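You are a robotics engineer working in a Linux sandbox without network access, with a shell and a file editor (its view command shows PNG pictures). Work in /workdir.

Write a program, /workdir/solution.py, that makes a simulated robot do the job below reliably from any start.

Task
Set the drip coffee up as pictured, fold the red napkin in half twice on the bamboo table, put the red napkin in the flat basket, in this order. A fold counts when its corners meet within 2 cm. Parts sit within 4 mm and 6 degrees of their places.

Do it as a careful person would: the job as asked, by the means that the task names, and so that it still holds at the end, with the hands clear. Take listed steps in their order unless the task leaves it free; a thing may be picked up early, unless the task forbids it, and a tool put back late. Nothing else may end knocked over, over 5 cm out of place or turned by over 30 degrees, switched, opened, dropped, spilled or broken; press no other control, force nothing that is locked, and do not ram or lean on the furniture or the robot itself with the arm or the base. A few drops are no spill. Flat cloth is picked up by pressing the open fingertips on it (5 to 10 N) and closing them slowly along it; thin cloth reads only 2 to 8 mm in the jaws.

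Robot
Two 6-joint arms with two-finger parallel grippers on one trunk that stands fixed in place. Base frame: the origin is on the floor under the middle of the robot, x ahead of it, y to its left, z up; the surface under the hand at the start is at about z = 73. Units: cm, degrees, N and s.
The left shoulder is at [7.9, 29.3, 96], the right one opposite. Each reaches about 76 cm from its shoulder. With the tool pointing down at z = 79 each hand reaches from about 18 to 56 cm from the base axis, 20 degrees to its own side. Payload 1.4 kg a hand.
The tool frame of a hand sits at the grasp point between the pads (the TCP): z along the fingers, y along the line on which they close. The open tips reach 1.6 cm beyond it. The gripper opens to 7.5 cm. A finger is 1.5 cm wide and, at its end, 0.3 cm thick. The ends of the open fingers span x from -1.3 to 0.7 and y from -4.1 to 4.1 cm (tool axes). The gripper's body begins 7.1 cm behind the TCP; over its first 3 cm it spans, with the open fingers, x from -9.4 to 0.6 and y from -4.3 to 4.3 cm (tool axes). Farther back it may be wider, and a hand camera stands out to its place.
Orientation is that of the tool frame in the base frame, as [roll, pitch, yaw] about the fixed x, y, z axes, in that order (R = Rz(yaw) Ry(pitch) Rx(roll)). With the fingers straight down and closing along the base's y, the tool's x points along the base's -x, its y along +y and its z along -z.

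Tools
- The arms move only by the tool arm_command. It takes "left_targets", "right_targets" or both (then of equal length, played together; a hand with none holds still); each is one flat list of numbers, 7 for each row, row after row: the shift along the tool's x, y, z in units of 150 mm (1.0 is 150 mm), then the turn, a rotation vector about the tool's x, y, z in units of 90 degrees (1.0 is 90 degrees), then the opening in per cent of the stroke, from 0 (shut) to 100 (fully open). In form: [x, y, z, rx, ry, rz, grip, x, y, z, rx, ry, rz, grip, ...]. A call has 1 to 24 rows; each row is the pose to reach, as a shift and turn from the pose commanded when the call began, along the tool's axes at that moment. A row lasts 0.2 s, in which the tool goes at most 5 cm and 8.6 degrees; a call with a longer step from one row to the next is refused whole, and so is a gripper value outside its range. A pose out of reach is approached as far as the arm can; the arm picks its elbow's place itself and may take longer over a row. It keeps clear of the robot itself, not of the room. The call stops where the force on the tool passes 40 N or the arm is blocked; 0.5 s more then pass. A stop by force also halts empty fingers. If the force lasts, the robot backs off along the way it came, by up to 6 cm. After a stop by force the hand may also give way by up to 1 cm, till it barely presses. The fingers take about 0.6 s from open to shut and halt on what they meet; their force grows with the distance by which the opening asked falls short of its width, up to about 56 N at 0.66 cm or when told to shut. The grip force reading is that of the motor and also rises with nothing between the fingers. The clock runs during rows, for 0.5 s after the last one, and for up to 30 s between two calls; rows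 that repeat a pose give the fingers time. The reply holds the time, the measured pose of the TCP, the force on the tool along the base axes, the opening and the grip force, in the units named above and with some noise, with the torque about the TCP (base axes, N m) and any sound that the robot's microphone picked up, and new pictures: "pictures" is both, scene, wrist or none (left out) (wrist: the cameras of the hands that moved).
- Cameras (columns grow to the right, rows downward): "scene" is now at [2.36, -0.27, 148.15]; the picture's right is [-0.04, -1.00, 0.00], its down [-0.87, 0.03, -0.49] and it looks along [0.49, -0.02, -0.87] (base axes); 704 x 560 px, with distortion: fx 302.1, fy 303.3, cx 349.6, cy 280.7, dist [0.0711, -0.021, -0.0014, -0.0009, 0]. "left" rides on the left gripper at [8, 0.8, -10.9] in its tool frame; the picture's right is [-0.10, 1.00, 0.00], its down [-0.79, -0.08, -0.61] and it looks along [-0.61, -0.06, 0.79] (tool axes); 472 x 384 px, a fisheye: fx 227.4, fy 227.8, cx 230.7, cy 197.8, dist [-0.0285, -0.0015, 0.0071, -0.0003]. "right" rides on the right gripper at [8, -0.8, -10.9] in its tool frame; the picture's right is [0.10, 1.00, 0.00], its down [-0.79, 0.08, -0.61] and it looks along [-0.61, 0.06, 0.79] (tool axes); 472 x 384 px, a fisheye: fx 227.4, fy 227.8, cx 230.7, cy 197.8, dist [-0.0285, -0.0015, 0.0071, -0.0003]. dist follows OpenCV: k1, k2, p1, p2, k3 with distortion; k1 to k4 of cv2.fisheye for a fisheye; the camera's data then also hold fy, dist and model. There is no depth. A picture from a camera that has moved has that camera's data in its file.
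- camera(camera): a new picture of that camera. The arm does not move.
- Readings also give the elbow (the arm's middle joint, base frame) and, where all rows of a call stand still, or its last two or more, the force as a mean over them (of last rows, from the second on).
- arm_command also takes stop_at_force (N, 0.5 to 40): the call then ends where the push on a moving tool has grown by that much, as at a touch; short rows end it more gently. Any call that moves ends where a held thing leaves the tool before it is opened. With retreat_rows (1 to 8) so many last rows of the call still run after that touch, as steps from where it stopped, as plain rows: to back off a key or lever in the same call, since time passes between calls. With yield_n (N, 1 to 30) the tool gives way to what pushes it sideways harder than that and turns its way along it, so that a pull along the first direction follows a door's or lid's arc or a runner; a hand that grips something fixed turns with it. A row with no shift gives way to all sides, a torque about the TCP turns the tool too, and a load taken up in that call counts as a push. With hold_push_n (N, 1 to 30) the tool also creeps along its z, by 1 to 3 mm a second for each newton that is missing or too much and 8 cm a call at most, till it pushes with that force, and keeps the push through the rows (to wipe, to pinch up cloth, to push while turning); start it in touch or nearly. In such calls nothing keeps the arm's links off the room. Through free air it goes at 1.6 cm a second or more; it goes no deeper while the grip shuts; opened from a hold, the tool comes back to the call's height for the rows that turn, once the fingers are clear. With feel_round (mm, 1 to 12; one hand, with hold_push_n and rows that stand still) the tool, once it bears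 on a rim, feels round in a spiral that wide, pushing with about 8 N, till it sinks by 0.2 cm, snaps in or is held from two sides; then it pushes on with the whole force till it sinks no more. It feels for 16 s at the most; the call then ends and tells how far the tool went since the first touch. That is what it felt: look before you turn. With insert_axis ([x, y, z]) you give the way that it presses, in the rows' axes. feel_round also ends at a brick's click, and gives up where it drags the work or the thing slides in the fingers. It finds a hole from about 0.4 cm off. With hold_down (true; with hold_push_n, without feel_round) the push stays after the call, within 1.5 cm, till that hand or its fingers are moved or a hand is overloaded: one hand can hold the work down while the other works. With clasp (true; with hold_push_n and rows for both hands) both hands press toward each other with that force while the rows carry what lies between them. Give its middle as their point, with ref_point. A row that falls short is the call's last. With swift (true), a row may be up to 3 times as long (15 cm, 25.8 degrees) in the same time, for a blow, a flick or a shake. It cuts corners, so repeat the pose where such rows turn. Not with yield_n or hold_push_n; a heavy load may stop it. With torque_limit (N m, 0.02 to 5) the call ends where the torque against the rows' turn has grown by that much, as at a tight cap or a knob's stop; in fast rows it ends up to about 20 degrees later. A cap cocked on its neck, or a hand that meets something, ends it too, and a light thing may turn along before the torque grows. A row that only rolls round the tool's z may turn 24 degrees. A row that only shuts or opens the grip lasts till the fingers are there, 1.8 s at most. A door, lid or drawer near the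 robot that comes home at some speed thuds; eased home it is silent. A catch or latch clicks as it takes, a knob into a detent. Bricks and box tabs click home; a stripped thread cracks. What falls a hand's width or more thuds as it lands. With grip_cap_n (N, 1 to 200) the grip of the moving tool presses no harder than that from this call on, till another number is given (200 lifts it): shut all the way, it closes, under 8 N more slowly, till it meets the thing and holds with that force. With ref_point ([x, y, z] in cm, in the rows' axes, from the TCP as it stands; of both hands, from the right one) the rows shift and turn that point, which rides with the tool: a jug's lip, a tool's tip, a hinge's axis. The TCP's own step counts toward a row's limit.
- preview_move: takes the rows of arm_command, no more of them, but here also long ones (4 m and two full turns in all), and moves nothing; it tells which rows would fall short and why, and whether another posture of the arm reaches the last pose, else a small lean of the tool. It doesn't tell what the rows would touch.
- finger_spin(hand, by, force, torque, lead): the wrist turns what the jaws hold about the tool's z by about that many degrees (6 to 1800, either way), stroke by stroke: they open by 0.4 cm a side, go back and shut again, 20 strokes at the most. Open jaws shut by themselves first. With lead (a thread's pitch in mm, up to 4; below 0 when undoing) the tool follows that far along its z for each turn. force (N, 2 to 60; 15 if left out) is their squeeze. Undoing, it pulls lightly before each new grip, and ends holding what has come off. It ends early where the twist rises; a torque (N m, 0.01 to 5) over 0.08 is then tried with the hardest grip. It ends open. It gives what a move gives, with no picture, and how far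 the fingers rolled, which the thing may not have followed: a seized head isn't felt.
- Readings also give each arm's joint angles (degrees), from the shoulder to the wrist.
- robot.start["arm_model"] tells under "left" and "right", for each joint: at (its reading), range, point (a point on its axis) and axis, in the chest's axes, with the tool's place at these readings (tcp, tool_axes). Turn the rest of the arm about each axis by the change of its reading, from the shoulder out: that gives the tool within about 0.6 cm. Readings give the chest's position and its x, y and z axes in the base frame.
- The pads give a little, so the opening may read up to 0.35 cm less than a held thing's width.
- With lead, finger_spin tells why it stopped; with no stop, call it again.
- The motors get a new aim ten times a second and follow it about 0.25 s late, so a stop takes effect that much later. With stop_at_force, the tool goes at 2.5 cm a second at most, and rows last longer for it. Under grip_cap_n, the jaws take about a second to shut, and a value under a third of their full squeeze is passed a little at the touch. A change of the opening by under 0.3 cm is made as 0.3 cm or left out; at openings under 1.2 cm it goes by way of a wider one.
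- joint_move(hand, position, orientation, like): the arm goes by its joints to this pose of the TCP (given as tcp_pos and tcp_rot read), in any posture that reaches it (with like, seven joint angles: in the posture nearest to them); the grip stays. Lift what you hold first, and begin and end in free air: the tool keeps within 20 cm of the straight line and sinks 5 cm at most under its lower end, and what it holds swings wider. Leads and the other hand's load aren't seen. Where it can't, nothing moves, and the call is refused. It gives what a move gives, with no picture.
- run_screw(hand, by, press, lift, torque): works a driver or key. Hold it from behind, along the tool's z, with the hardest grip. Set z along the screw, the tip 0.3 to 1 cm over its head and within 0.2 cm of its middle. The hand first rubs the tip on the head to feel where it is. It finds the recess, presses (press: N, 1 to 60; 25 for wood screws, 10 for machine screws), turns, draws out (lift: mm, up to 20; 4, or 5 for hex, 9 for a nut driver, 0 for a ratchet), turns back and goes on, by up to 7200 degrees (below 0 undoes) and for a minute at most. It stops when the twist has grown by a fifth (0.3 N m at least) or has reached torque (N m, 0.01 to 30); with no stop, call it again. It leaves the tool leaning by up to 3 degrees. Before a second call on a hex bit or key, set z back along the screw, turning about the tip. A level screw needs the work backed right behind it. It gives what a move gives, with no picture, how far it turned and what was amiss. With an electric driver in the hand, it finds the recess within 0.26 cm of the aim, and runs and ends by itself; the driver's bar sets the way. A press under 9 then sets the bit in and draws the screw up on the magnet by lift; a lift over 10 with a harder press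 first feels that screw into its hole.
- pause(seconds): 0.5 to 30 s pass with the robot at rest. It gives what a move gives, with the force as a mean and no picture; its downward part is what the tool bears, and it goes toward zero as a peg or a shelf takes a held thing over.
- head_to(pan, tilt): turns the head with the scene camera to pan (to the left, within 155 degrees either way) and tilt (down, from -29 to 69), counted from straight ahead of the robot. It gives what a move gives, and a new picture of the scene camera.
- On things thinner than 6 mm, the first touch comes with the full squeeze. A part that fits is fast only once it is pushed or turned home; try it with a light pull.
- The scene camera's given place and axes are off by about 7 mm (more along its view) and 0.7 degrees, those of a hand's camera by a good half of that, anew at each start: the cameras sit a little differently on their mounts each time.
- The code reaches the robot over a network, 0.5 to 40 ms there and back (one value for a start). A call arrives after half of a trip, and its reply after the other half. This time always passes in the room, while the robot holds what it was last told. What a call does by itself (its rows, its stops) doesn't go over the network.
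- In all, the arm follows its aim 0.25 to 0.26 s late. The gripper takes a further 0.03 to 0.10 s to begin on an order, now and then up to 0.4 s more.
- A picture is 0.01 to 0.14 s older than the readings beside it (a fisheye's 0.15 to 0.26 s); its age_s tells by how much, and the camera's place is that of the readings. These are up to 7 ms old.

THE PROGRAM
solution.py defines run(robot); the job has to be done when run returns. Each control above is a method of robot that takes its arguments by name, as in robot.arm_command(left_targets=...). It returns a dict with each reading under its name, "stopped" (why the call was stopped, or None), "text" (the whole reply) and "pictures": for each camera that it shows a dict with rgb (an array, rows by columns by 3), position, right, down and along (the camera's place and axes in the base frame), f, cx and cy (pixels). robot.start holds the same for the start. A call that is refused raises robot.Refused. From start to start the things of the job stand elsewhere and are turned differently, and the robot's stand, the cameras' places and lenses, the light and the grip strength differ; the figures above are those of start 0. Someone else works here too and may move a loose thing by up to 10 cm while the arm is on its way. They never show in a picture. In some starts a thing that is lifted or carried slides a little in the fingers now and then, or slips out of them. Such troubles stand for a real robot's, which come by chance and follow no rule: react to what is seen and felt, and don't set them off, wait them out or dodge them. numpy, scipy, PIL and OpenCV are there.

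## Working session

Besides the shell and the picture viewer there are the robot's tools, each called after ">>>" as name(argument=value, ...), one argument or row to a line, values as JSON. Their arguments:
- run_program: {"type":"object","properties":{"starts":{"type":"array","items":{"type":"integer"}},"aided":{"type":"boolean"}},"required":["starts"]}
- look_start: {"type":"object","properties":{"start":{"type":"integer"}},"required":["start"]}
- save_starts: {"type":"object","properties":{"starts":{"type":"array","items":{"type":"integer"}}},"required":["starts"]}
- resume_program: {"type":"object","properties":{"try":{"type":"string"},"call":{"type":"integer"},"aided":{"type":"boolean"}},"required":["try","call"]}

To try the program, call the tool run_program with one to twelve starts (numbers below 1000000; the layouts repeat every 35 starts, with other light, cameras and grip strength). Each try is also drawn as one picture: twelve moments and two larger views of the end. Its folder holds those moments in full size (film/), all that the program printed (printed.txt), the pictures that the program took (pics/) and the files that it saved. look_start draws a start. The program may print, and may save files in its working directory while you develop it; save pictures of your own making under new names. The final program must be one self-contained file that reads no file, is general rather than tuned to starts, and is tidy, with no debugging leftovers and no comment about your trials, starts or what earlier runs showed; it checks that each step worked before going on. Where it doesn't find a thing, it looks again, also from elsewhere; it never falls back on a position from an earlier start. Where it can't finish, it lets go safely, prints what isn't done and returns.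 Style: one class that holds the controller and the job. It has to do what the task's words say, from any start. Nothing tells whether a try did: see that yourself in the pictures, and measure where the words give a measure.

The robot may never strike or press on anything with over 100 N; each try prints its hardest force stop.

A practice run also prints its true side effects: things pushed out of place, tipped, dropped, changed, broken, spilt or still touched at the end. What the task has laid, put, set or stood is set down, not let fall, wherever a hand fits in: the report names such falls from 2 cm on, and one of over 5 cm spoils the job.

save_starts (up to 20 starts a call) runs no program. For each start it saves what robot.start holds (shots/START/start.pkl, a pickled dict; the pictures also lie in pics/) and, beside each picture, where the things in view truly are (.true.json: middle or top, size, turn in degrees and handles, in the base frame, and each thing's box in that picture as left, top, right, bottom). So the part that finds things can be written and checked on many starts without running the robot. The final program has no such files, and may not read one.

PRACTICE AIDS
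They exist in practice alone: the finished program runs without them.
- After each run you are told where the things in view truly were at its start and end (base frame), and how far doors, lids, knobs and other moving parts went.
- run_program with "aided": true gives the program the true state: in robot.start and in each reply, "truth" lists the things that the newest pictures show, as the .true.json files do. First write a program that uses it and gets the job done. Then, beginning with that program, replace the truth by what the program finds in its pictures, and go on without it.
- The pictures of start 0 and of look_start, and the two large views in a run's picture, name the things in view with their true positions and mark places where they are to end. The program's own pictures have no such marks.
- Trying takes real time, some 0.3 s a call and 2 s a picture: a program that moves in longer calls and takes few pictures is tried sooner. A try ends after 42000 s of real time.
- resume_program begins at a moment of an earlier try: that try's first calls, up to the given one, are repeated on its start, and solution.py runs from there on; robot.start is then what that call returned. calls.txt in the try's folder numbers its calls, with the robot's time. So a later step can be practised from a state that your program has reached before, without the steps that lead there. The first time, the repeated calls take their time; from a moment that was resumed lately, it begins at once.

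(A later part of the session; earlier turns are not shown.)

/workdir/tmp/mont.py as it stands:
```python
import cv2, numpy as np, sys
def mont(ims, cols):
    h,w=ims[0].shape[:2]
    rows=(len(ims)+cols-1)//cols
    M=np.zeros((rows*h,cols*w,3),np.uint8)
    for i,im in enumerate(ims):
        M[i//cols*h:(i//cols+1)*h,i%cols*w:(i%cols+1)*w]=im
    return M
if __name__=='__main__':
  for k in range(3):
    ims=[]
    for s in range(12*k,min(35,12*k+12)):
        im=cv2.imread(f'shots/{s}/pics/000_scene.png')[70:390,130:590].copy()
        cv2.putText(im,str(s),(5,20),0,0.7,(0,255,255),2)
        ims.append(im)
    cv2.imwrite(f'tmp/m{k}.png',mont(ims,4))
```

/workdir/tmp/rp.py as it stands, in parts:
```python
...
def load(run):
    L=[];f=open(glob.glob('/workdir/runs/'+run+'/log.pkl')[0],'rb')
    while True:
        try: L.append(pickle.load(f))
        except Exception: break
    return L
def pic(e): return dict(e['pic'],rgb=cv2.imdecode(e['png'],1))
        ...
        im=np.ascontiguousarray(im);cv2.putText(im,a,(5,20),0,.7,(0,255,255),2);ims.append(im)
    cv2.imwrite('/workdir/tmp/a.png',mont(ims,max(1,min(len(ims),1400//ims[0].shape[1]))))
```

>>> run_program(
  starts=[175,186,195,194,177,190,207],
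  aided=true,
)

```text
start 175: the program ran to its end; ended at 93 s after 55 calls; force stops 0; side effects: none; picture: runs/021_start175/film.png
truly, at the start (base frame, cm): coffee server middle [54.8, -5.6, 73.9], turned -92.0 degrees; small tumbler middle [38.6, 1.0, 76.9], turned -78.0 degrees; phin cup middle [31.9, -9.8, 76.0], turned -90.0 degrees; phin press middle [29.8, 2.6, 75.0], turned -76.0 degrees; phin lid middle [42.6, -7.6, 74.5], turned -97.0 degrees; milk pot middle [32.0, -17.5, 75.3], turned -90.0 degrees; small tea cup middle [42.6, -16.1, 75.1], turned -94.0 degrees; red napkin middle [46.7, 19.9, 73.0], its own corners [[30.3, 34.8, 73.1], [31.8, 4.6, 73.1], [62.1, 5.6, 73.1], [60.6, 35.8, 73.1]], 100% lying open; bamboo table top [60.0, 36.5, 73.0], turned -90.0 degrees; guest basket top [43.6, -31.4, 73.4], turned -91.0 degrees; flat basket middle [43.6, -31.4, 74.2], turned -91.0 degrees
truly, at the end (base frame, cm): coffee server middle [54.8, -5.6, 73.9], turned -92.0 degrees; small tumbler middle [38.6, 1.0, 76.9], turned -78.0 degrees; phin cup middle [31.9, -9.8, 76.0], turned -90.0 degrees; phin press middle [29.8, 2.6, 75.0], turned -76.0 degrees; phin lid middle [42.6, -7.6, 74.5], turned -97.0 degrees; milk pot middle [32.0, -17.5, 75.3], turned -90.0 degrees; small tea cup middle [42.6, -16.1, 75.1], turned -94.0 degrees; red napkin middle [45.0, 22.3, 73.1], its own corners [[30.1, 37.0, 73.8], [29.2, 8.4, 73.1], [59.5, 7.1, 73.1], [59.7, 37.4, 73.1]], 100% lying open; bamboo table top [60.0, 36.5, 73.0], turned -90.0 degrees; guest basket top [43.6, -31.4, 73.4], turned -91.0 degrees; flat basket middle [43.6, -31.4, 74.2], turned -91.0 degrees; teal t-shirt middle [51.6, 65.5, 73.2], its own corners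 (two of the hem, then the upper outer ends) [[29.7, 47.3, 73.2], [27.3, 80.5, 73.2], [61.3, 91.5, 73.3], [64.8, 41.2, 73.3]], the middle of its top edge [71.8, 67.0, 73.2], 100% lying open

start 186: the program ran to its end; ended at 162 s after 47 calls; force stops 0; side effects: none; picture: runs/021_start186/film.png
truly, at the start (base frame, cm): coffee server middle [55.7, -7.2, 73.9], turned -81.0 degrees; small tumbler middle [39.8, 2.0, 76.9], turned -88.0 degrees; phin cup middle [32.8, -9.4, 76.0], turned -80.0 degrees; phin press middle [29.4, -0.6, 75.0], turned -110.0 degrees; phin lid middle [42.9, -6.5, 74.5], turned -86.0 degrees; milk pot middle [31.7, -18.1, 75.3], turned -116.0 degrees; small tea cup middle [42.1, -16.9, 75.1], turned -23.0 degrees; red napkin middle [42.7, 22.7, 73.0], its own corners [[27.7, 39.0, 73.1], [26.5, 8.8, 73.1], [56.8, 7.0, 73.1], [58.0, 37.2, 73.1]], 100% lying open; bamboo table top [60.0, 36.5, 73.0], turned -90.0 degrees; guest basket top [41.9, -32.8, 73.4], turned -88.0 degrees; flat basket middle [41.9, -32.8, 74.2], turned -88.0 degrees
truly, at the end (base frame, cm): coffee server middle [55.7, -7.2, 73.9], turned -81.0 degrees; small tumbler middle [39.8, 2.0, 76.9], turned -88.0 degrees; phin cup middle [32.8, -9.4, 76.0], turned -80.0 degrees; phin press middle [29.4, -0.6, 75.0], turned -110.0 degrees; phin lid middle [42.9, -6.5, 74.5], turned -86.0 degrees; milk pot middle [31.7, -18.1, 75.3], turned -116.0 degrees; small tea cup middle [42.1, -16.9, 75.1], turned -23.0 degrees; red napkin middle [40.4, 22.3, 73.3], its own corners [[27.0, 37.8, 73.1], [24.8, 11.6, 73.3], [54.5, 7.5, 73.1], [52.6, 37.0, 73.1]], 91% lying open; bamboo table top [60.0, 36.5, 73.0], turned -90.0 degrees; guest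 basket top [41.9, -32.8, 73.4], turned -88.0 degrees; flat basket middle [41.9, -32.8, 74.2], turned -88.0 degrees; teal t-shirt middle [51.6, 65.5, 73.2], its own corners (two of the hem, then the upper outer ends) [[29.7, 47.3, 73.2], [27.3, 80.5, 73.2], [61.3, 91.5, 73.3], [64.8, 41.2, 73.3]], the middle of its top edge [71.8, 67.0, 73.2], 100% lying open

start 195: the program ran to its end; ended at 160 s after 69 calls; force stops 0; side effects: none; picture: runs/021_start195/film.png
truly, at the start (base frame, cm): coffee server middle [54.5, -9.0, 73.9], turned -90.0 degrees; small tumbler middle [42.9, 0.3, 76.9], turned -83.0 degrees; phin cup middle [33.0, -8.7, 76.0], turned -90.0 degrees; phin press middle [33.2, -0.2, 75.0], turned -136.0 degrees; phin lid middle [43.0, -7.6, 74.5], turned -173.0 degrees; milk pot middle [29.9, -16.5, 75.3], turned 66.0 degrees; small tea cup middle [41.4, -16.0, 75.1], turned -107.0 degrees; red napkin middle [42.8, 20.9, 73.0], its own corners [[28.8, 38.1, 73.1], [25.7, 8.0, 73.1], [55.9, 4.4, 73.1], [58.9, 34.5, 73.1]], 100% lying open; bamboo table top [60.0, 36.5, 73.0], turned -90.0 degrees; guest basket top [37.8, -32.6, 73.4], turned -91.0 degrees; flat basket middle [37.8, -32.6, 74.2], turned -91.0 degrees; coffee leaflet middle [77.6, 0.2, 86.3], turned -102.0 degrees
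truly, at the end (base frame, cm): coffee server middle [54.5, -9.0, 73.9], turned -90.0 degrees; small tumbler middle [42.9, 0.3, 76.9], turned -83.0 degrees; phin cup middle [33.0, -8.7, 76.0], turned -90.0 degrees; phin press middle [33.2, -0.2, 75.0], turned -136.0 degrees; phin lid middle [43.0, -7.6, 74.5], turned -173.0 degrees; milk pot middle [29.9, -16.5, 75.3], turned 66.0 degrees; small tea cup middle [41.4, -16.0, 75.1], turned -107.0 degrees; red napkin middle [40.2, 22.8, 73.1], its own corners [[26.5, 39.1, 73.4], [23.9, 10.5, 73.2], [53.5, 6.5, 73.1], [55.9, 36.6, 73.1]], 100% lying open; bamboo table top [60.0, 36.5, 73.0], turned -90.0 degrees; guest basket top [37.8, -32.6, 73.4], turned -91.0 degrees; flat basket middle [37.8, -32.6, 74.2], turned -91.0 degrees

start 194: the program ran to its end; ended at 145 s after 53 calls; force stops 0; side effects: none; picture: runs/021_start194/film.png
truly, at the start (base frame, cm): coffee server middle [62.2, -14.0, 73.9], turned -91.0 degrees; small tumbler middle [39.5, -4.5, 76.9], turned -81.0 degrees; phin cup middle [32.7, -13.3, 76.0], turned -90.0 degrees; phin press middle [32.1, -2.3, 75.0], turned -88.0 degrees; phin lid middle [41.9, -13.2, 74.5], turned -58.0 degrees; milk pot middle [31.1, -21.8, 75.3], turned 26.0 degrees; small tea cup middle [41.9, -22.9, 75.1], turned -97.0 degrees; red napkin middle [46.3, 16.5, 73.0], its own corners [[29.4, 30.9, 73.1], [31.9, 0.7, 73.1], [62.2, 2.7, 73.1], [59.7, 32.8, 73.1]], 100% lying open; bamboo table top [60.0, 31.5, 73.0], turned -90.0 degrees; guest basket top [41.0, -37.3, 73.4], turned -90.0 degrees; flat basket middle [41.0, -37.3, 74.2], turned -90.0 degrees
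truly, at the end (base frame, cm): coffee server middle [62.2, -14.0, 73.9], turned -91.0 degrees; small tumbler middle [39.5, -4.5, 76.9], turned -81.0 degrees; phin cup middle [32.7, -13.3, 76.0], turned -90.0 degrees; phin press middle [32.1, -2.3, 75.0], turned -88.0 degrees; red napkin middle [40.6, 17.2, 73.1], its own corners [[24.9, 29.7, 73.1], [29.9, 4.7, 73.0], [56.9, 4.1, 73.1], [52.9, 34.1, 73.1]], 99% lying open; bamboo table top [60.0, 31.5, 73.0], turned -90.0 degrees; guest basket top [41.0, -37.3, 73.4], turned -90.0 degrees; flat basket middle [41.0, -37.3, 74.2], turned -90.0 degrees; teal t-shirt middle [51.6, 60.5, 73.2], its own corners (two of the hem, then the upper outer ends) [[29.7, 42.3, 73.2], [27.3, 75.5, 73.2], [61.3, 86.5, 73.3], [64.8, 36.2, 73.3]], the middle of its top edge [71.8, 62.0, 73.2], 100% lying open

start 177: the program ran to its end; ended at 122 s after 71 calls; force stops 0; side effects: none; picture: runs/021_start177/film.png
truly, at the start (base frame, cm): coffee server middle [61.3, -5.0, 73.9], turned -93.0 degrees; small tumbler middle [43.8, 0.7, 76.9], turned -10.0 degrees; phin cup middle [38.0, -8.7, 76.0], turned -90.0 degrees; phin press middle [35.6, 1.7, 75.0], turned 104.0 degrees; phin lid middle [46.1, -8.8, 74.5], turned -90.0 degrees; milk pot middle [36.4, -16.2, 75.3], turned -86.0 degrees; small tea cup middle [43.9, -16.3, 75.1], turned -89.0 degrees; red napkin middle [46.4, 21.7, 73.0], its own corners [[31.4, 38.1, 73.1], [30.1, 7.9, 73.1], [60.4, 6.0, 73.1], [61.7, 36.2, 73.1]], 100% lying open; bamboo table top [65.0, 36.5, 73.0], turned -90.0 degrees; guest basket top [45.3, -32.7, 73.4], turned -99.0 degrees; flat basket middle [45.3, -32.7, 74.2], turned -99.0 degrees
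truly, at the end (base frame, cm): coffee server middle [61.3, -5.0, 73.9], turned -93.0 degrees; small tumbler middle [43.8, 0.7, 76.9], turned -10.0 degrees; phin cup middle [38.0, -8.7, 76.0], turned -90.0 degrees; phin press middle [35.6, 1.7, 75.0], turned 104.0 degrees; phin lid middle [46.1, -8.8, 74.5], turned -90.0 degrees; red napkin middle [48.3, 24.0, 73.3], its own corners [[35.4, 41.2, 73.1], [38.7, 11.8, 73.1], [58.8, 6.3, 73.1], [63.5, 36.2, 73.1]], 86% lying open; bamboo table top [65.0, 36.5, 73.0], turned -90.0 degrees; guest basket top [45.3, -32.7, 73.4], turned -99.0 degrees; teal t-shirt middle [56.6, 65.5, 73.2], its own corners (two of the hem, then the upper outer ends) [[34.7, 47.3, 73.2], [32.3, 80.5, 73.2], [66.3, 91.5, 73.3], [69.8, 41.2, 73.3]], the middle of its top edge [76.8, 67.0, 73.2], 100% lying open; flat basket middle [45.3, -32.7, 74.2], turned -99.0 degrees

start 190: the program ran to its end; ended at 102 s after 98 calls; force stops 0; side effects: guest glass is still touched; guest napkin is still touched; picture: runs/021_start190/film.png
truly, at the start (base frame, cm): coffee server middle [60.5, -4.2, 73.9], turned -93.0 degrees; small tumbler middle [46.1, 2.3, 76.9], turned -93.0 degrees; phin cup middle [39.2, -11.0, 76.0], turned -93.0 degrees; phin press middle [36.3, 1.3, 75.0], turned 102.0 degrees; phin lid middle [47.9, -9.7, 74.5], turned -95.0 degrees; milk pot middle [34.5, -19.6, 75.3], turned 103.0 degrees; small tea cup middle [48.1, -17.6, 75.1], turned -88.0 degrees; red napkin middle [48.2, 20.6, 73.0], its own corners [[32.3, 36.0, 73.1], [32.8, 5.8, 73.1], [63.2, 5.8, 73.1], [62.6, 36.0, 73.1]], 100% lying open; bamboo table top [65.0, 36.5, 73.0], turned -90.0 degrees; guest basket top [54.9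, -32.8, 73.4], turned -88.0 degrees; flat basket middle [54.9, -32.8, 74.2], turned -88.0 degrees
truly, at the end (base frame, cm): coffee server middle [60.5, -4.2, 73.9], turned -93.0 degrees; small tumbler middle [45.5, 0.4, 77.2], turned -73.0 degrees; phin cup middle [39.2, -11.0, 76.0], turned -93.0 degrees; phin press middle [36.3, 1.3, 75.0], turned 102.0 degrees; phin lid middle [47.9, -9.7, 74.5], turned -95.0 degrees; small tea cup middle [48.1, -17.6, 75.1], turned -88.0 degrees; red napkin middle [43.0, 16.4, 73.4], its own corners [[31.9, 33.8, 73.1], [29.3, 3.6, 73.0], [54.7, 7.2, 73.1], [59.5, 24.1, 73.1]], 78% lying open; bamboo table top [65.0, 36.5, 73.0], turned -90.0 degrees; guest basket top [54.9, -32.8, 73.4], turned -88.0 degrees; teal t-shirt middle [56.6, 65.5, 73.2], its own corners (two of the hem, then the upper outer ends) [[34.7, 47.3, 73.2], [32.3, 80.5, 73.2], [66.3, 91.5, 73.3], [69.8, 41.2, 73.3]], the middle of its top edge [76.8, 67.0, 73.2], 100% lying open; coffee leaflet middle [81.6, -5.0, 86.3], turned -87.0 degrees; flat basket middle [54.9, -32.8, 74.2], turned -88.0 degrees

start 207: the program ran to its end; ended at 44 s after 17 calls; force stops 0; side effects: guest napkin is still touched; picture: runs/021_start207/film.png
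truly, at the start (base frame, cm): coffee server middle [63.3, -13.0, 73.9], turned -94.0 degrees; small tumbler middle [42.5, -2.4, 76.9], turned -94.0 degrees; phin cup middle [38.2, -13.0, 76.0], turned -90.0 degrees; phin press middle [34.0, -3.4, 75.0], turned -42.0 degrees; phin lid middle [47.7, -14.2, 74.5], turned -66.0 degrees; milk pot middle [37.0, -23.2, 75.3], turned -93.0 degrees; small tea cup middle [44.1, -22.4, 75.1], turned -81.0 degrees; red napkin middle [47.1, 17.4, 73.0], its own corners [[31.1, 32.8, 73.1], [31.8, 2.5, 73.1], [62.1, 2.6, 73.1], [61.5, 32.9, 73.1]], 100% lying open; bamboo table top [65.0, 31.5, 73.0], turned -90.0 degrees; guest basket top [46.0, -37.3, 73.4], turned -90.0 degrees; flat basket middle [46.0, -37.3, 74.2], turned -90.0 degrees
truly, at the end (base frame, cm): coffee server middle [63.3, -13.0, 73.9], turned -94.0 degrees; small tumbler middle [42.5, -2.4, 76.9], turned -94.0 degrees; phin cup middle [38.2, -13.0, 76.0], turned -90.0 degrees; phin press middle [34.0, -3.4, 75.0], turned -42.0 degrees; phin lid middle [47.7, -14.2, 74.5], turned -66.0 degrees; small tea cup middle [44.1, -22.4, 75.1], turned -81.0 degrees; red napkin middle [44.7, 18.1, 73.8], its own corners [[30.3, 28.8, 78.9], [29.0, 7.5, 73.0], [59.0, 3.1, 73.1], [57.9, 33.3, 73.1]], 88% lying open; bamboo table top [65.0, 31.5, 73.0], turned -90.0 degrees; guest basket top [46.0, -37.3, 73.4], turned -90.0 degrees; teal t-shirt middle [56.6, 60.5, 73.2], its own corners (two of the hem, then the upper outer ends) [[34.7, 42.3, 73.2], [32.3, 75.5, 73.2], [66.3, 86.5, 73.3], [69.8, 36.2, 73.3]], the middle of its top edge [76.8, 62.0, 73.2], 100% lying open
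```

```bash
cd /workdir/runs; for k in 175 186 195 194; do echo == $k; grep -E '^@|Error' 021_start$k/out.txt | cut -c1-170 | sed 's/\[//g;s/\]//g;s/  */ /g'; done
```

```text
== 175
@ tips l 2.27 0.11 -0.07 roll 1.1 0.2, 0.8, 5.2 -0.17, 0.02, 0.05
@ shut 2.5 | 0.3,-1.4,0.8 -0.6,0.9,0.0 -0.6,0.1,0.0 -0.1,0.2,0.0 top 1.3 g 2.42, 7.5 obs 4 t24
@ released | 0.2,-0.9,0.2 0.0,0.0,0.0 0.0,0.0,0.0 0.0,0.0,0.0 top 0.8 g 5.24, 7.5 obs 5 t27
@ tips l 2. 0.13 0.29 roll 1.0 0.2, 0.9, 0.3 -0.01, -0.02, 0.01
@ shut 1.6 | 1.0,-3.1,0.3 -0.7,1.0,0.0 -0.6,0.4,0.0 -0.2,0.4,0.0 top 0.9 g 1.56, 7.5 obs 7 t34
@ released | 0.7,-2.0,1.4 0.0,0.0,0.0 0.0,0.0,0.0 0.0,0.0,0.0 top 1.5 g 5.17, 7.5 obs 8 t37
@ tips l 2.02 0.24 0.2 roll 0.9 -0.5, 0.2, 0.5 -0.02, 0.02, 0.02
@ shut 1.0 | 1.0,-2.6,1.1 -0.5,0.7,0.0 -0.6,0.3,0.0 0.0,0.3,0.0 top 1.2 g 1.01, 7.5 obs 10 t43
@ released | 0.6,-2.1,1.1 0.0,0.0,0.0 0.0,0.0,0.0 0.0,0.0,0.0 top 1.2 g 5.24, 7.5 obs 11 t46
@ tips l 1.95 0.14 0.24 roll 1.0 1.2, -0.2, 0.7 0.02, 0.03, 0.02
@ shut 0.6 | 0.9,-2.2,1.3 -0.2,0.2,0.0 -0.1,0.1,0.0 0.0,0.1,0.0 top 1.4 g 0.64, 7.5 obs 13 t54
@ released | 0.7,-2.0,1.1 0.0,0.0,0.0 0.0,0.0,0.0 0.0,0.0,0.0 top 1.2 g 5.19, 7.5 obs 14 t57
@ tips l 1.99 0.01 -0.07 roll 1.1 0.5, 1.0, 5.0 -0.12, 0.03, 0.0
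@ shut 0.0 | 1.4,-2.1,1.3 -0.6,1.0,0.0 -0.7,0.6,0.0 -0.4,0.6,0.0 top 1.4 g 0.15, 7.5 obs 16 t65
@ released | 0.8,-2.2,1.2 0.0,0.0,0.0 0.0,0.0,0.0 0.0,0.0,0.0 top 1.3 g 5.21, 7.5 obs 17 t69
@ tips l 2.63 0.14 0.77 roll 0.2 -0.1, -0.7, 0.7 -0.03, 0.03, -0.02
@ pressed 2.6 | 0.8,-1.4,0.2 0.0,0.0,0.0 0.0,0.0,0.0 0.0,0.0,0.0 top 0.9 g 0.0, 7.5 obs 19 t74
@ after | 0.7,-1.8,0.9 0.0,0.0,0.0 0.0,0.0,0.0 0.0,0.0,0.0 top 1.0 g 0.0, 7.5 obs 20 t77
@ tips l 1.8 0.21 0.83 roll 0.0 1.5, -0.4, -0.4 -0.04, 0.03, 0.02
@ pressed 1.8 | 0.7,-1.6,0.1 0.0,0.0,0.0 0.0,0.0,0.0 0.0,0.0,0.0 top 0.9 g 0.0, 7.5 obs 22 t82
@ after | 0.7,-1.7,0.7 0.0,0.0,0.0 0.0,0.0,0.0 0.0,0.0,0.0 top 0.9 g 0.0, 7.5 obs 23 t85
@ tips l 3.28 0.08 0.75 roll 0.0 -0.7, 0.1, 0.4 0.01, 0.0, 0.0
@ pressed 3.4 | 0.7,-1.7,0.7 0.0,0.0,0.0 0.0,0.0,0.0 0.0,0.0,0.0 top 0.9 g 0.0, 7.5 obs 25 t90
@ after | 0.7,-1.7,0.7 0.0,0.0,0.0 0.0,0.0,0.0 0.0,0.0,0.0 top 0.9 g 0.0, 7.5 obs 26 t93
== 186
@ tips l 1.99 0.26 0.04 roll 0.9 0.6, -1.3, 5.8 -0.19, 0.0, -0.03
@ shut 0.0 cap 2 force 1.4 | 0.0,0.2,0.0 -0.1,0.2,0.0 -0.1,0.0,0.0 0.0,0.1,0.0 top 0.2 g 4.62, 7.5 obs 5 t68
@ lifted | 0.0,0.2,0.0 -0.2,0.3,0.0 -0.2,0.0,0.0 0.0,0.1,0.0 top 0.2 g 0.84, 7.5 obs 6 t72
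@ released | 0.2,2.8,0.0 -1.8,3.0,0.0 -1.9,1.0,0.0 0.0,1.0,0.0 top 0.2 g 5.23, 7.5 obs 7 t76
@ tips r 2.03 -0.03 0.13 roll 1.3 0.7, 0.1, 3.2 -0.08, 0.0, 0.0
@ shut 0.3 cap 200 force 0.0 | -1.8,-1.9,0.0 0.8,2.6,1.1 -0.6,-0.5,0.0 -1.6,-0.4,0.0 top 2.7 g 5.23, 0.36 obs 12 t99
@ lifted | -2.8,-3.0,0.0 0.6,1.9,3.5 -0.6,-0.6,0.0 -2.5,-0.6,0.0 top 5.0 g 5.23, 0.36 obs 13 t103
@ released | -2.8,-3.0,0.0 0.3,0.9,0.0 -0.6,-0.6,0.0 -2.5,-0.6,0.0 top 1.9 g 5.23, 5.21 obs 14 t107
@ tips l 2.02 0.18 -0.13 roll 1.0 0.6, 0.3, 3.5 -0.05, -0.03, 0.0
@ shut 0.0 cap 200 force 17.2 | 1.1,2.0,0.0 -0.2,-0.3,0.3 0.3,1.6,0.0 -0.8,1.7,0.0 top 1.7 g 0.21, 5.21 obs 19 t134
@ lifted | 1.2,2.0,0.1 -0.2,-0.3,0.3 0.3,1.8,0.0 -2.3,1.6,0.0 top 4.5 g 0.21, 5.21 obs 20 t137
@ released | 1.0,1.9,0.0 -0.2,-0.3,0.3 0.3,1.7,0.0 -0.7,1.7,0.0 top 1.7 g 5.19, 5.21 obs 21 t141
@ tips l 9.03 -0.13 -0.07 roll -0.2 -1.3, 0.7, 5.7 -0.06, -0.04, -0.06
@ dragged awake 10s | 2.0,-0.9,0.0 -0.3,-0.7,0.3 0.2,0.2,0.0 -2.6,-0.5,0.0 top 2.7 g 0.0, 5.21 obs 23 t158
== 195
@ tips l 1.36 0.14 0.08 roll 1.2 -1.1, 0.5, 6.0 -0.08, -0.04, -0.01
@ shut gap 3.7 deep 3.3 | -0.1,-1.5,0.1 -0.8,1.7,0.0 -0.9,0.6,0.0 -0.2,0.6,0.0 top 1.4 g 0.19, 7.5 obs 5 t28
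@ lifted | -0.2,-1.4,3.0 -0.9,2.1,0.0 -1.1,1.1,0.0 -0.8,1.1,0.0 top 4.3 g 0.19, 7.5 obs 6 t31
@ released | -0.4,-0.1,0.4 -0.9,2.0,0.0 -1.0,1.1,0.0 -0.7,1.1,0.0 top 1.2 g 3.99, 7.5 obs 7 t35
@ tips r 1.5 -0.15 -0.03 roll 1.2 -1.6, -3.0, 2.6 0.05, -0.08, 0.04
@ shut gap 3.7 deep 3.3 | 0.0,0.3,0.0 0.3,1.1,0.2 -0.2,-0.1,0.0 0.1,-0.1,0.0 top 1.4 g 3.99, 1.67 obs 11 t58
@ lifted | -1.0,-0.1,0.0 0.0,1.9,2.2 -1.0,-0.6,0.0 -0.9,-0.6,0.0 top 3.7 g 3.99, 0.19 obs 12 t61
@ released | -1.0,-0.1,0.0 -0.5,0.6,0.1 -1.1,-0.6,0.0 -0.9,-0.6,0.0 top 1.2 g 3.99, 3.99 obs 13 t65
@ tips l 1.27 0.07 -0.09 roll 1.0 -1.4, 0.1, 3.1 -0.01, 0.02, -0.02
@ shut gap 3.4 deep 3.1 | 1.1,1.5,-0.3 0.1,0.3,0.0 0.2,1.0,0.0 -0.4,1.0,0.0 top 1.3 g 0.19, 3.99 obs 18 t87
@ lifted | 1.7,1.8,-0.4 0.1,0.6,0.0 0.3,1.4,0.0 -0.8,1.5,0.0 top 3.5 g 0.19, 3.99 obs 19 t90
@ released | 1.0,1.7,-0.2 0.0,0.6,0.0 0.3,1.3,0.0 -0.5,1.3,0.0 top 1.3 g 3.99, 3.99 obs 20 t94
@ tips r 1.86 -0.38 -0.02 roll 1.2 -0.7, -0.1, 2.1 -0.08, -0.01, -0.04
@ shut gap 4.1 deep 3.7 | -0.1,0.0,0.0 1.3,-0.5,0.0 0.4,1.7,0.0 0.1,0.3,0.0 top 2.0 g 3.99, 0.0 obs 25 t116
@ lifted | -0.1,0.0,0.0 1.1,-0.4,0.0 0.6,1.6,0.0 0.1,0.3,0.0 top 1.8 g 3.99, 0.0 obs 26 t119
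@ released | -0.5,-0.5,0.0 1.2,-0.9,0.0 1.1,0.9,0.0 0.1,0.4,0.0 top 1.3 g 3.99, 4.0 obs 27 t123
@ tips l 0.92 -0.1 0.35 roll 1.3 -0.2, -0.8, 7.1 -0.05, 0.15, 0.02
@ shut gap 2.4 deep 2.0 | 0.0,0.0,0.0 -0.1,0.0,0.0 0.0,0.0,0.0 0.0,0.0,0.0 top 1.3 g 0.19, 4.0 obs 32 t154
@ lifted | 0.0,0.0,0.0 -0.1,0.0,0.0 0.0,0.0,0.0 0.0,0.0,0.0 top 1.3 g 0.0, 4.0 obs 33 t156
@ released | -1.4,0.0,0.1 -1.6,0.2,0.0 -1.7,-0.6,0.0 -1.0,-0.1,0.0 top 1.2 g 4.0, 4.0 obs 34 t160
== 194
@ tips l 1.05 0.04 -0.02 roll 1.1 -0.2, 0.8, 7.6 -0.04, -0.09, -0.02
@ diag 0 gap 3.4 deep 2.6 | 1.5,-1.3,0.2 -1.1,1.2,0.0 -1.0,0.8,0.0 -1.1,0.9,0.0 top 0.7 g 0.12, 7.5 obs 5 t26
@ lifted | 0.6,-1.2,3.1 -1.1,1.1,0.0 -1.1,1.3,0.0 -2.0,1.4,0.0 top 3.2 g 0.11, 7.5 obs 6 t29
@ released | -0.3,0.1,0.2 -1.1,1.0,0.0 -1.1,1.3,0.0 -2.1,1.3,0.0 top 0.9 g 4.02, 7.5 obs 7 t33
@ tips r 0.93 0.03 -0.08 roll 1.0 -1.1, -1.4, 3.5 0.06, -0.02, -0.01
@ diag 1 gap 3.4 deep 2.6 | -0.5,-0.1,0.0 1.7,2.0,-0.1 -0.1,-0.1,0.0 0.1,-0.1,0.0 top 1.0 g 4.02, 0.16 obs 12 t64
@ lifted | -1.3,-0.9,-0.1 0.7,0.9,1.3 -0.7,-0.8,0.0 -0.7,-0.8,0.0 top 2.4 g 4.02, 0.14 obs 13 t66
@ released | -1.3,-0.9,-0.1 0.2,0.1,0.0 -0.7,-0.8,0.0 -0.7,-0.8,0.0 top 1.0 g 4.02, 3.95 obs 14 t70
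@ tips l 2.13 0.15 0.08 roll 1.1 -0.6, 0.6, 7.4 0.08, -0.01, -0.03
@ diag 0 gap 4.8 deep 4.4 | 2.7,-1.2,2.2 -1.3,0.9,0.0 -1.4,1.4,0.0 -1.7,1.3,0.0 top 2.4 g 0.17, 3.95 obs 19 t96
@ lifted | 2.0,-0.8,5.4 -2.0,1.5,0.0 -2.0,2.2,0.0 -2.7,2.1,0.0 top 5.6 g 0.17, 3.95 obs 20 t99
@ released | -0.4,1.0,0.0 -2.0,1.5,0.0 -2.0,2.2,0.0 -2.9,2.1,0.0 top 1.3 g 3.97, 3.95 obs 21 t103
@ tips r 2.3 0.01 -0.13 roll 1.3 -1.1, -1.0, 4.9 0.05, -0.06, -0.01
@ diag 1 gap 4.8 deep 4.4 | -0.5,0.1,0.0 2.5,3.2,0.0 -0.3,-0.2,0.0 0.2,-0.2,0.0 top 2.3 g 3.97, 0.22 obs 26 t138
@ lifted | -2.4,-1.3,0.0 1.4,1.7,1.3 -1.4,-1.3,0.0 -1.1,-1.3,0.0 top 3.3 g 3.97, 0.22 obs 27 t141
@ released | -2.5,-1.4,-0.1 0.9,1.4,-0.1 -1.5,-1.3,0.0 -1.1,-1.3,0.0 top 1.9 g 3.97, 4.01 obs 28 t145
```

```bash
cd /workdir/runs; for k in 177 190 207; do echo == $k; grep -E '^@|Error' 021_start$k/out.txt | cut -c1-170 | sed 's/\[//g;s/\]//g;s/  */ /g'; done
```

```text
== 177
@ tips l 15.07 -0.19 0.12 roll -0.1 -0.6, 0.7, 5.1 0.02, 0.2, -0.02
@ tips r 15.52 1.22 0.11 roll 0.7 -1.9, -2.9, 3.0 -0.02, 0.09, -0.02
@ tent roll 0 | 2.0,0.7,0.0 2.5,0.5,0.0 0.6,0.8,0.0 -0.7,0.8,0.0 top 1.7 g 4.51, 4.51 obs 8 t43
@ back | 1.0,0.5,0.0 1.2,0.4,0.0 0.4,0.8,0.0 -0.5,0.8,0.0 top 1.2 g 7.49, 7.49 obs 8 t47
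@ tips l 15.29 -0.05 0.25 roll 1.3 -1.2, 1.0, 3.7 0.02, 0.13, -0.06
@ tips r 15.81 0.91 0.21 roll 1.6 -3.6, -3.5, 3.9 0.03, 0.12, 0.06
@ tent roll 1 | 1.3,0.4,0.0 2.7,0.2,0.0 0.0,0.0,0.0 0.0,0.0,0.0 top 2.3 g 4.51, 4.51 obs 12 t56
@ back | 0.6,0.3,0.0 1.1,0.2,0.0 -0.1,0.0,0.0 0.0,0.0,0.0 top 1.7 g 7.49, 7.49 obs 12 t61
@ tips l 15.29 -0.13 0.33 roll 2.3 1.4, 1.2, 3.3 -0.02, 0.14, -0.06
@ tips r 15.72 1.03 0.3 roll 2.6 -4.0, -3.7, 1.8 -0.02, 0.02, 0.03
@ tent roll 2 | 1.3,0.5,0.0 2.7,0.6,0.0 -0.1,0.0,0.0 0.1,0.0,0.0 top 2.1 g 4.51, 4.51 obs 16 t68
@ back | 0.2,0.4,0.0 2.8,0.5,0.0 -0.5,0.0,0.0 0.2,0.0,0.0 top 2.5 g 7.49, 7.49 obs 16 t73
@ tips l 14.99 -0.03 0.03 roll -1.1 -0.7, -0.2, 5.7 -0.02, 0.19, -0.06
@ tips r 8.21 -5.57 -0.11 roll -0.5 -0.8, -1.1, 2.7 -0.02, -0.07, -0.02
@ tent roll -1 | 1.5,1.1,0.0 -0.8,1.2,0.0 -1.4,-0.6,0.0 0.5,-0.6,0.0 top 1.5 g 4.51, 4.51 obs 20 t84
@ back | 1.2,1.0,0.0 -0.8,1.2,0.0 -0.9,-0.5,0.0 0.5,-0.6,0.0 top 1.6 g 7.49, 7.49 obs 20 t88
@ tips l 15.28 -0.06 0.29 roll 3.4 -2.0, 0.2, 4.6 0.0, 0.13, -0.02
@ tips r 15.84 1.21 0.44 roll 3.4 -2.8, -2.6, 1.5 0.01, -0.04, 0.04
@ tent roll 3 | 1.8,0.7,0.0 3.8,1.4,0.3 0.0,0.8,0.0 0.5,0.7,0.0 top 2.7 g 4.48, 4.55 obs 22 t99
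@ back | 1.6,1.1,0.0 3.6,1.8,-1.0 -0.6,1.0,0.0 0.7,0.7,0.0 top 3.0 g 7.46, 7.49 obs 22 t106
@ tips l 15.06 -0.07 0.13 roll -1.8 -0.7, -0.3, 4.8 0.02, -0.2, 0.0
@ tips r 4.59 -8.27 -0.02 roll -1.9 0.1, -1.0, 3.2 -0.01, -0.11, -0.01
@ tent roll -2 | 0.0,0.0,0.0 0.0,0.0,0.0 0.0,0.0,0.0 0.2,0.0,0.0 top 3.2 g 4.58, 4.51 obs 26 t116
@ back | 0.0,0.0,0.0 0.0,0.0,0.0 0.0,0.0,0.0 0.2,0.0,0.0 top 3.2 g 7.49, 7.49 obs 28 t122
== 190
@ tips l 15.23 -0.24 0.26 roll 0.3 0.8, 2.5, 7.0 -0.01, 0.22, -0.1
@ tips r 15.49 1.97 0.73 roll 1.2 -0.2, -0.6, 2.3 -0.07, 0.05, -0.03
@ tent roll 0 | 2.3,0.3,0.0 0.0,0.2,0.0 0.0,0.1,0.0 -1.8,0.0,0.0 top 1.4 g 2.83, 3.01 obs 8 t35
@ back | 0.5,-1.6,0.0 2.5,0.9,0.0 -1.6,0.5,0.0 -1.7,0.0,0.0 top 2.7 g 6.04, 5.97 obs 8 t45
@ tips l 15.1 -1.05 2.49 roll 1.1 0.5, 0.0, 0.4 0.02, 0.02, -0.03
@ tips r 11.12 1.03 -2.68 roll -9.7 -1.0, 0.4, -1.1 -0.01, 0.02, -0.04
@ tent roll 1 | 0.1,0.2,0.0 -0.1,0.2,0.0 -0.2,0.8,0.0 0.3,-0.7,0.0 top 3.0 g 2.95, 2.98 obs 8 t56
@ back | -0.4,0.0,0.0 0.0,0.1,0.0 -0.2,0.5,0.0 -0.6,0.4,0.0 top 2.7 g 6.04, 6.03 obs 8 t61
@ tips l 15.64 -4.27 0.42 roll 1.2 0.2, -0.4, -0.4 0.01, 0.0, -0.01
@ tips r 11.45 3.26 0.37 roll -3.0 -14.5, -9.5, 15.0 -1.3, -0.85, -0.18
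@ tent roll 2 | -0.3,0.0,0.0 -0.1,0.0,0.0 -0.7,1.2,0.0 0.4,-1.7,0.0 top 3.0 g 4.35, 3.87 obs 8 t66
@ back | -0.6,-0.1,0.0 -0.1,-0.1,0.0 -1.0,1.5,0.0 0.0,-1.7,0.0 top 2.9 g 6.04, 6.01 obs 8 t71
@ tips l 16.09 -4.46 0.41 roll 1.1 0.9, 0.3, 0.1 0.0, 0.01, -0.02
@ tips r 8.43 1.71 0.33 roll -1.1 -14.7, -11.0, 15.3 -1.01, -1.06, -0.11
@ tent roll -1 | 0.1,0.0,0.0 -0.4,-0.1,0.0 -1.6,0.7,0.0 -0.6,-2.3,0.0 top 2.5 g 3.85, 4.37 obs 8 t77
@ back | -0.4,-0.4,0.0 -2.4,-0.2,-0.1 -3.9,0.7,0.0 -1.6,-4.0,0.0 top 3.0 g 6.04, 5.97 obs 8 t82
@ tips l 17.1 -3.14 0.4 roll 1.2 0.9, 0.0, 0.5 0.0, -0.05, 0.03
@ tips r 6.67 0.8 0.47 roll 0.6 -15.9, -11.7, 15.9 -1.22, -1.29, -0.01
@ tent roll 3 | 0.6,0.2,0.0 0.6,0.1,0.0 -0.8,-0.7,0.0 -0.3,-0.5,0.0 top 3.1 g 4.35, 4.12 obs 8 t87
@ back | 0.0,0.0,0.0 0.1,-0.1,0.0 -0.7,-0.8,0.0 -0.3,-0.5,0.0 top 2.8 g 5.96, 6.0 obs 8 t92
@ tips l 17.02 -3.17 0.41 roll 1.0 -1.0, -0.1, -0.4 0.01, 0.01, -0.03
@ tips r 6.56 0.78 0.42 roll 0.5 -18.8, -11.8, 16.6 -1.35, -1.47, -0.01
@ tent roll -2 | 0.4,0.0,0.0 0.8,-0.1,0.1 -0.3,0.0,0.0 -0.1,-0.2,0.0 top 3.3 g 4.35, 3.94 obs 8 t98
@ back | 0.1,-0.2,0.0 0.3,-0.2,0.0 -0.2,-0.1,0.0 -0.1,-0.2,0.0 top 3.0 g 5.96, 6.0 obs 8 t102
== 207
 raise RuntimeError('the fingers did not catch the napkin')
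RuntimeError: the fingers did not catch the napkin
>> imeError('the fingers did not catch the napkin')
RuntimeError: the fingers did not catch the napkin
```

```bash
cd /workdir/tmp; cat > ov3.py <<'E'
# ov3.py cols run:obs,obs ...  zoom on the fingertips
from rp import *
ims=[]
for spec in sys.argv[2:]:
  run,obs=spec.split(':');L=load(run.replace('_','_start'))
  for a in obs.split(','):
    e=L[int(a)];p=pic(e);im=p['rgb'][...,::-1][::-1,::-1]
    im=cv2.resize(np.ascontiguousarray(im[165:275,160:325]),(264,176),interpolation=cv2.INTER_CUBIC);cv2.putText(im,run[4:]+':'+a+e['cam'][0],(3,14),0,.5,(0,255,255),2);ims.append(im)
cv2.imwrite('/workdir/tmp/a.png',mont(ims,int(sys.argv[1])))
E
python3 ov3.py 5 021_175:4,5,7,8,11,16,17,19,20,23 021_195:4,5,6,7,12,13,18,19,20,25 021_194:4,5,6,7,11,12,13,14,20,21
```

```text
(no output)
```

View /workdir/tmp/a.png

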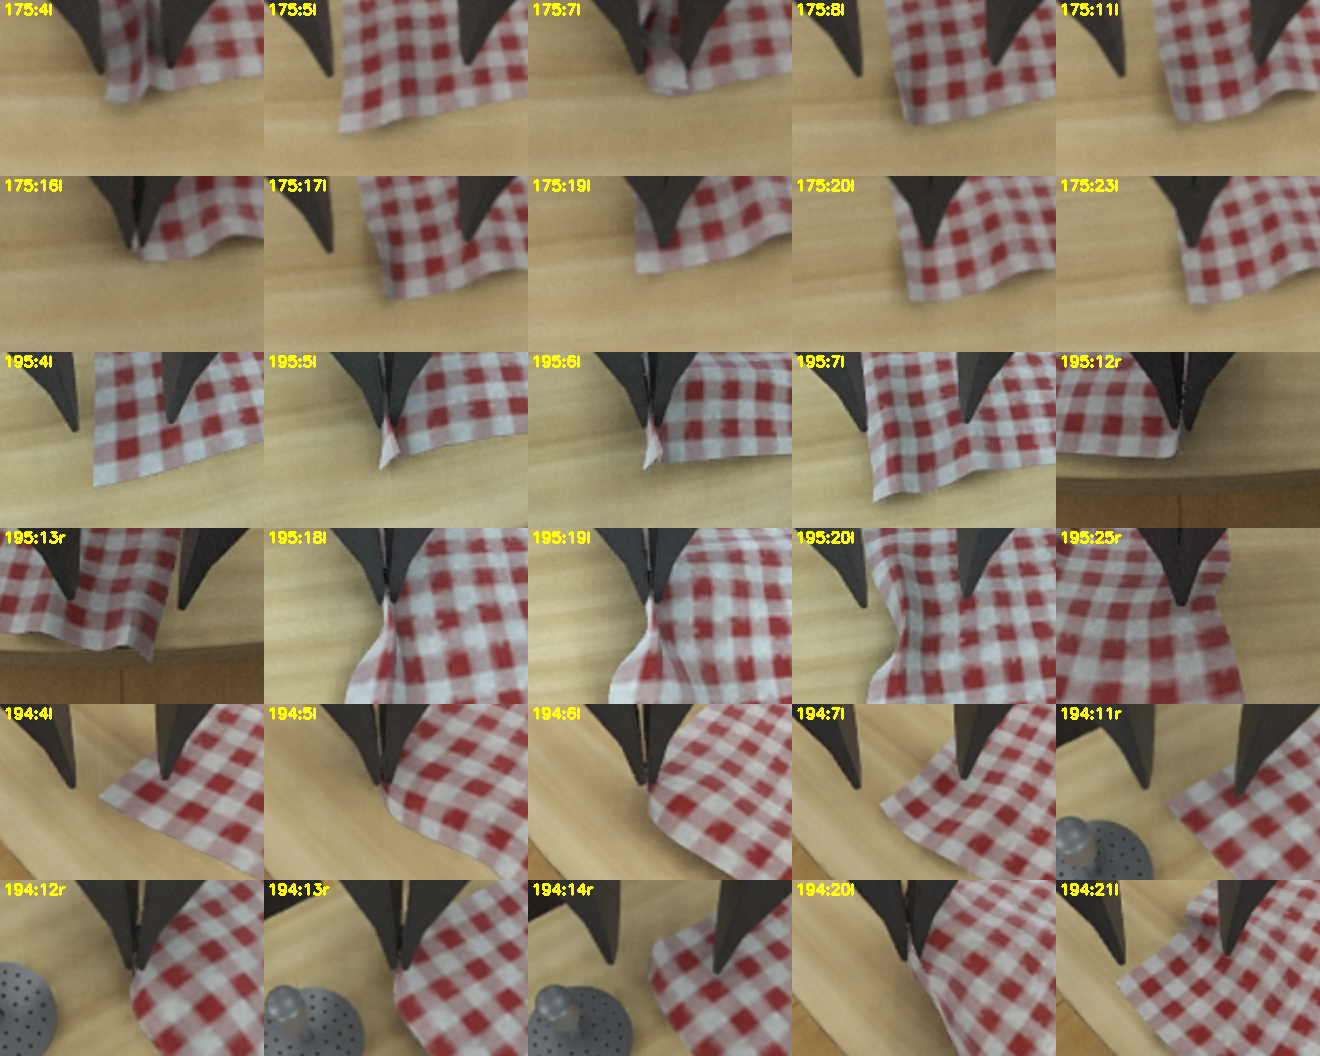

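```bash
cd /workdir
cp src/70_napkin.py tmp/70_edge_v3.txt; cp src/40_plan.py tmp/40_plan_v3.txt; cat tmp/lay.py | head -20; cat src/20_shapes.py | sed -n 1,40p
```

```text
import json,glob,numpy as np
def T(s):
    d={}
    for f in glob.glob('/workdir/shots/%d/pics/*scene.true.json'%s):
        j=json.load(open(f));j=j if isinstance(j,list) else j['things']
        for t in j: d[t['name']]=t
    return d
if __name__=='__main__':
  for s in range(35):
    d=T(s);C=np.array(d['red napkin']['own_corners']);sv=d.get('coffee server');b=d.get('flat basket');t=d.get('bamboo table',{'top':[36.5]})
    P=[d[n]['centre'] for n in ('small tumbler','phin cup','milk pot','small tea cup','phin lid','phin press') if n in d]
    print(s,'edge %.0f'%(t['top'][0]-36.5),'nap %.0f,%.0f y%.0f'%(*C.mean(0)[:2],np.degrees(np.arctan2(*(C[3]+C[2]-C[0]-C[1])[1::-1]))),'srv',sv and '%.0f,%.0f y%.0f'%(*sv['centre'][:2],sv['yaw']),'bsk',b and '%.0f,%.0f y%.0f'%(*b['centre'][:2],b['yaw']),'part ymax %.0f'%max(p[1] for p in P))


# ---------------------------------------------------------------- what the things look like

# How an edge shows: its kind, the weights of brightness, blueness and redness, and its half width.
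STEP, RIDGE, CONTRAST, LEANING = range(4)
DARK = (STEP, 1.0, 0, 0, 0.06)
STEEL = (LEANING, 0.5, -1.6, 0.6, 0.08)
GLASS = (STEP, 0, -2.5, 2.5, 0.1)
GLASS_RIM = (RIDGE, 0.3, 1.5, -1.5, 0.25)
GREEN = (LEANING, 0.5, -0.5, 3.0, 0.14)
GREEN_RIM = (RIDGE, 0.3, 0, -2.5, 0.28)
WHITE_RIM = (RIDGE, 0.8, 0.4, 0, 0.25)
GROOVE = (RIDGE, -2.5, 0, 0, 0.3)
WICKER = (STEP, 1.3, 0, 0, 0.15)
ANY = (CONTRAST, 0.8, 1.0, 1.0, 0.08)
PINK = (STEP, 0, -1.5, -1.05, 0.15)

# The rings on the server, as x, y and inner radius in its own frame.
SEATS = {'tumbler': (-3.69, 0.0, 2.55), 'pot': (4.81, 3.6, 2.0), 'tea': (4.81, -3.6, 1.63)}
BOARD, RING_TOP, RING_WALL = 1.2, 1.9, 0.44

# Level edges: look, the half that shows (1 near, -1 far, 0 both), radius, height, and, where they
# aren't zero, the middle and half the straight lengths. Each thing's origin is under its middle.
RINGS = {
    'server': [(DARK, 1, 2.03, 0.0, 0, 0, 6.43, 4.69), (DARK, -1, 2.05, 1.03, 0, 0, 6.4, 4.73)]
    + [(GROOVE, 1, r + RING_WALL, 1.44, x, y) for x, y, r in SEATS.values()]
    + [(GROOVE, -1, r, 1.54, x, y) for x, y, r in SEATS.values()],
    'basket': [(WICKER, 1, 1.7, 0.16, 0, 0, 8.23, 8.23), (WICKER, -1, 1.45, 2.15, 0, 0, 8.3, 8.3)],
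    'phin': [(DARK, 0, 2.44, 6.05), (STEEL, 0, 3.68, 0.81)],
    'tea': [(WHITE_RIM, 0, 2.24, 4.13), (ANY, 1, 1.57, 0.07)],
    'pot': [(GREEN_RIM, 0, 1.94, 4.48), (GREEN, 1, 1.72, -0.05)],
    'lid': [(STEEL, 0, 2.9, 0.73), (DARK, -1, 0.74, 2.91), (DARK, 1, 0.74, 1.65)],
    'press': [(STEEL, 0, 2.29, 0.27)],
    'tumbler': [(GLASS_RIM, 0, 2.64, 7.7), (GLASS, 0, 2.17, 0.73), (GLASS, 1, 2.46, 0.07)],
}
# Side walls: look, then radius and height at the bottom and at the top.
WALLS = {
    'phin': [(ANY, 2.72, 1.4, 2.72, 5.2)],
    'tea': [(ANY, 2.08, 2.2, 2.32, 3.7)],
```

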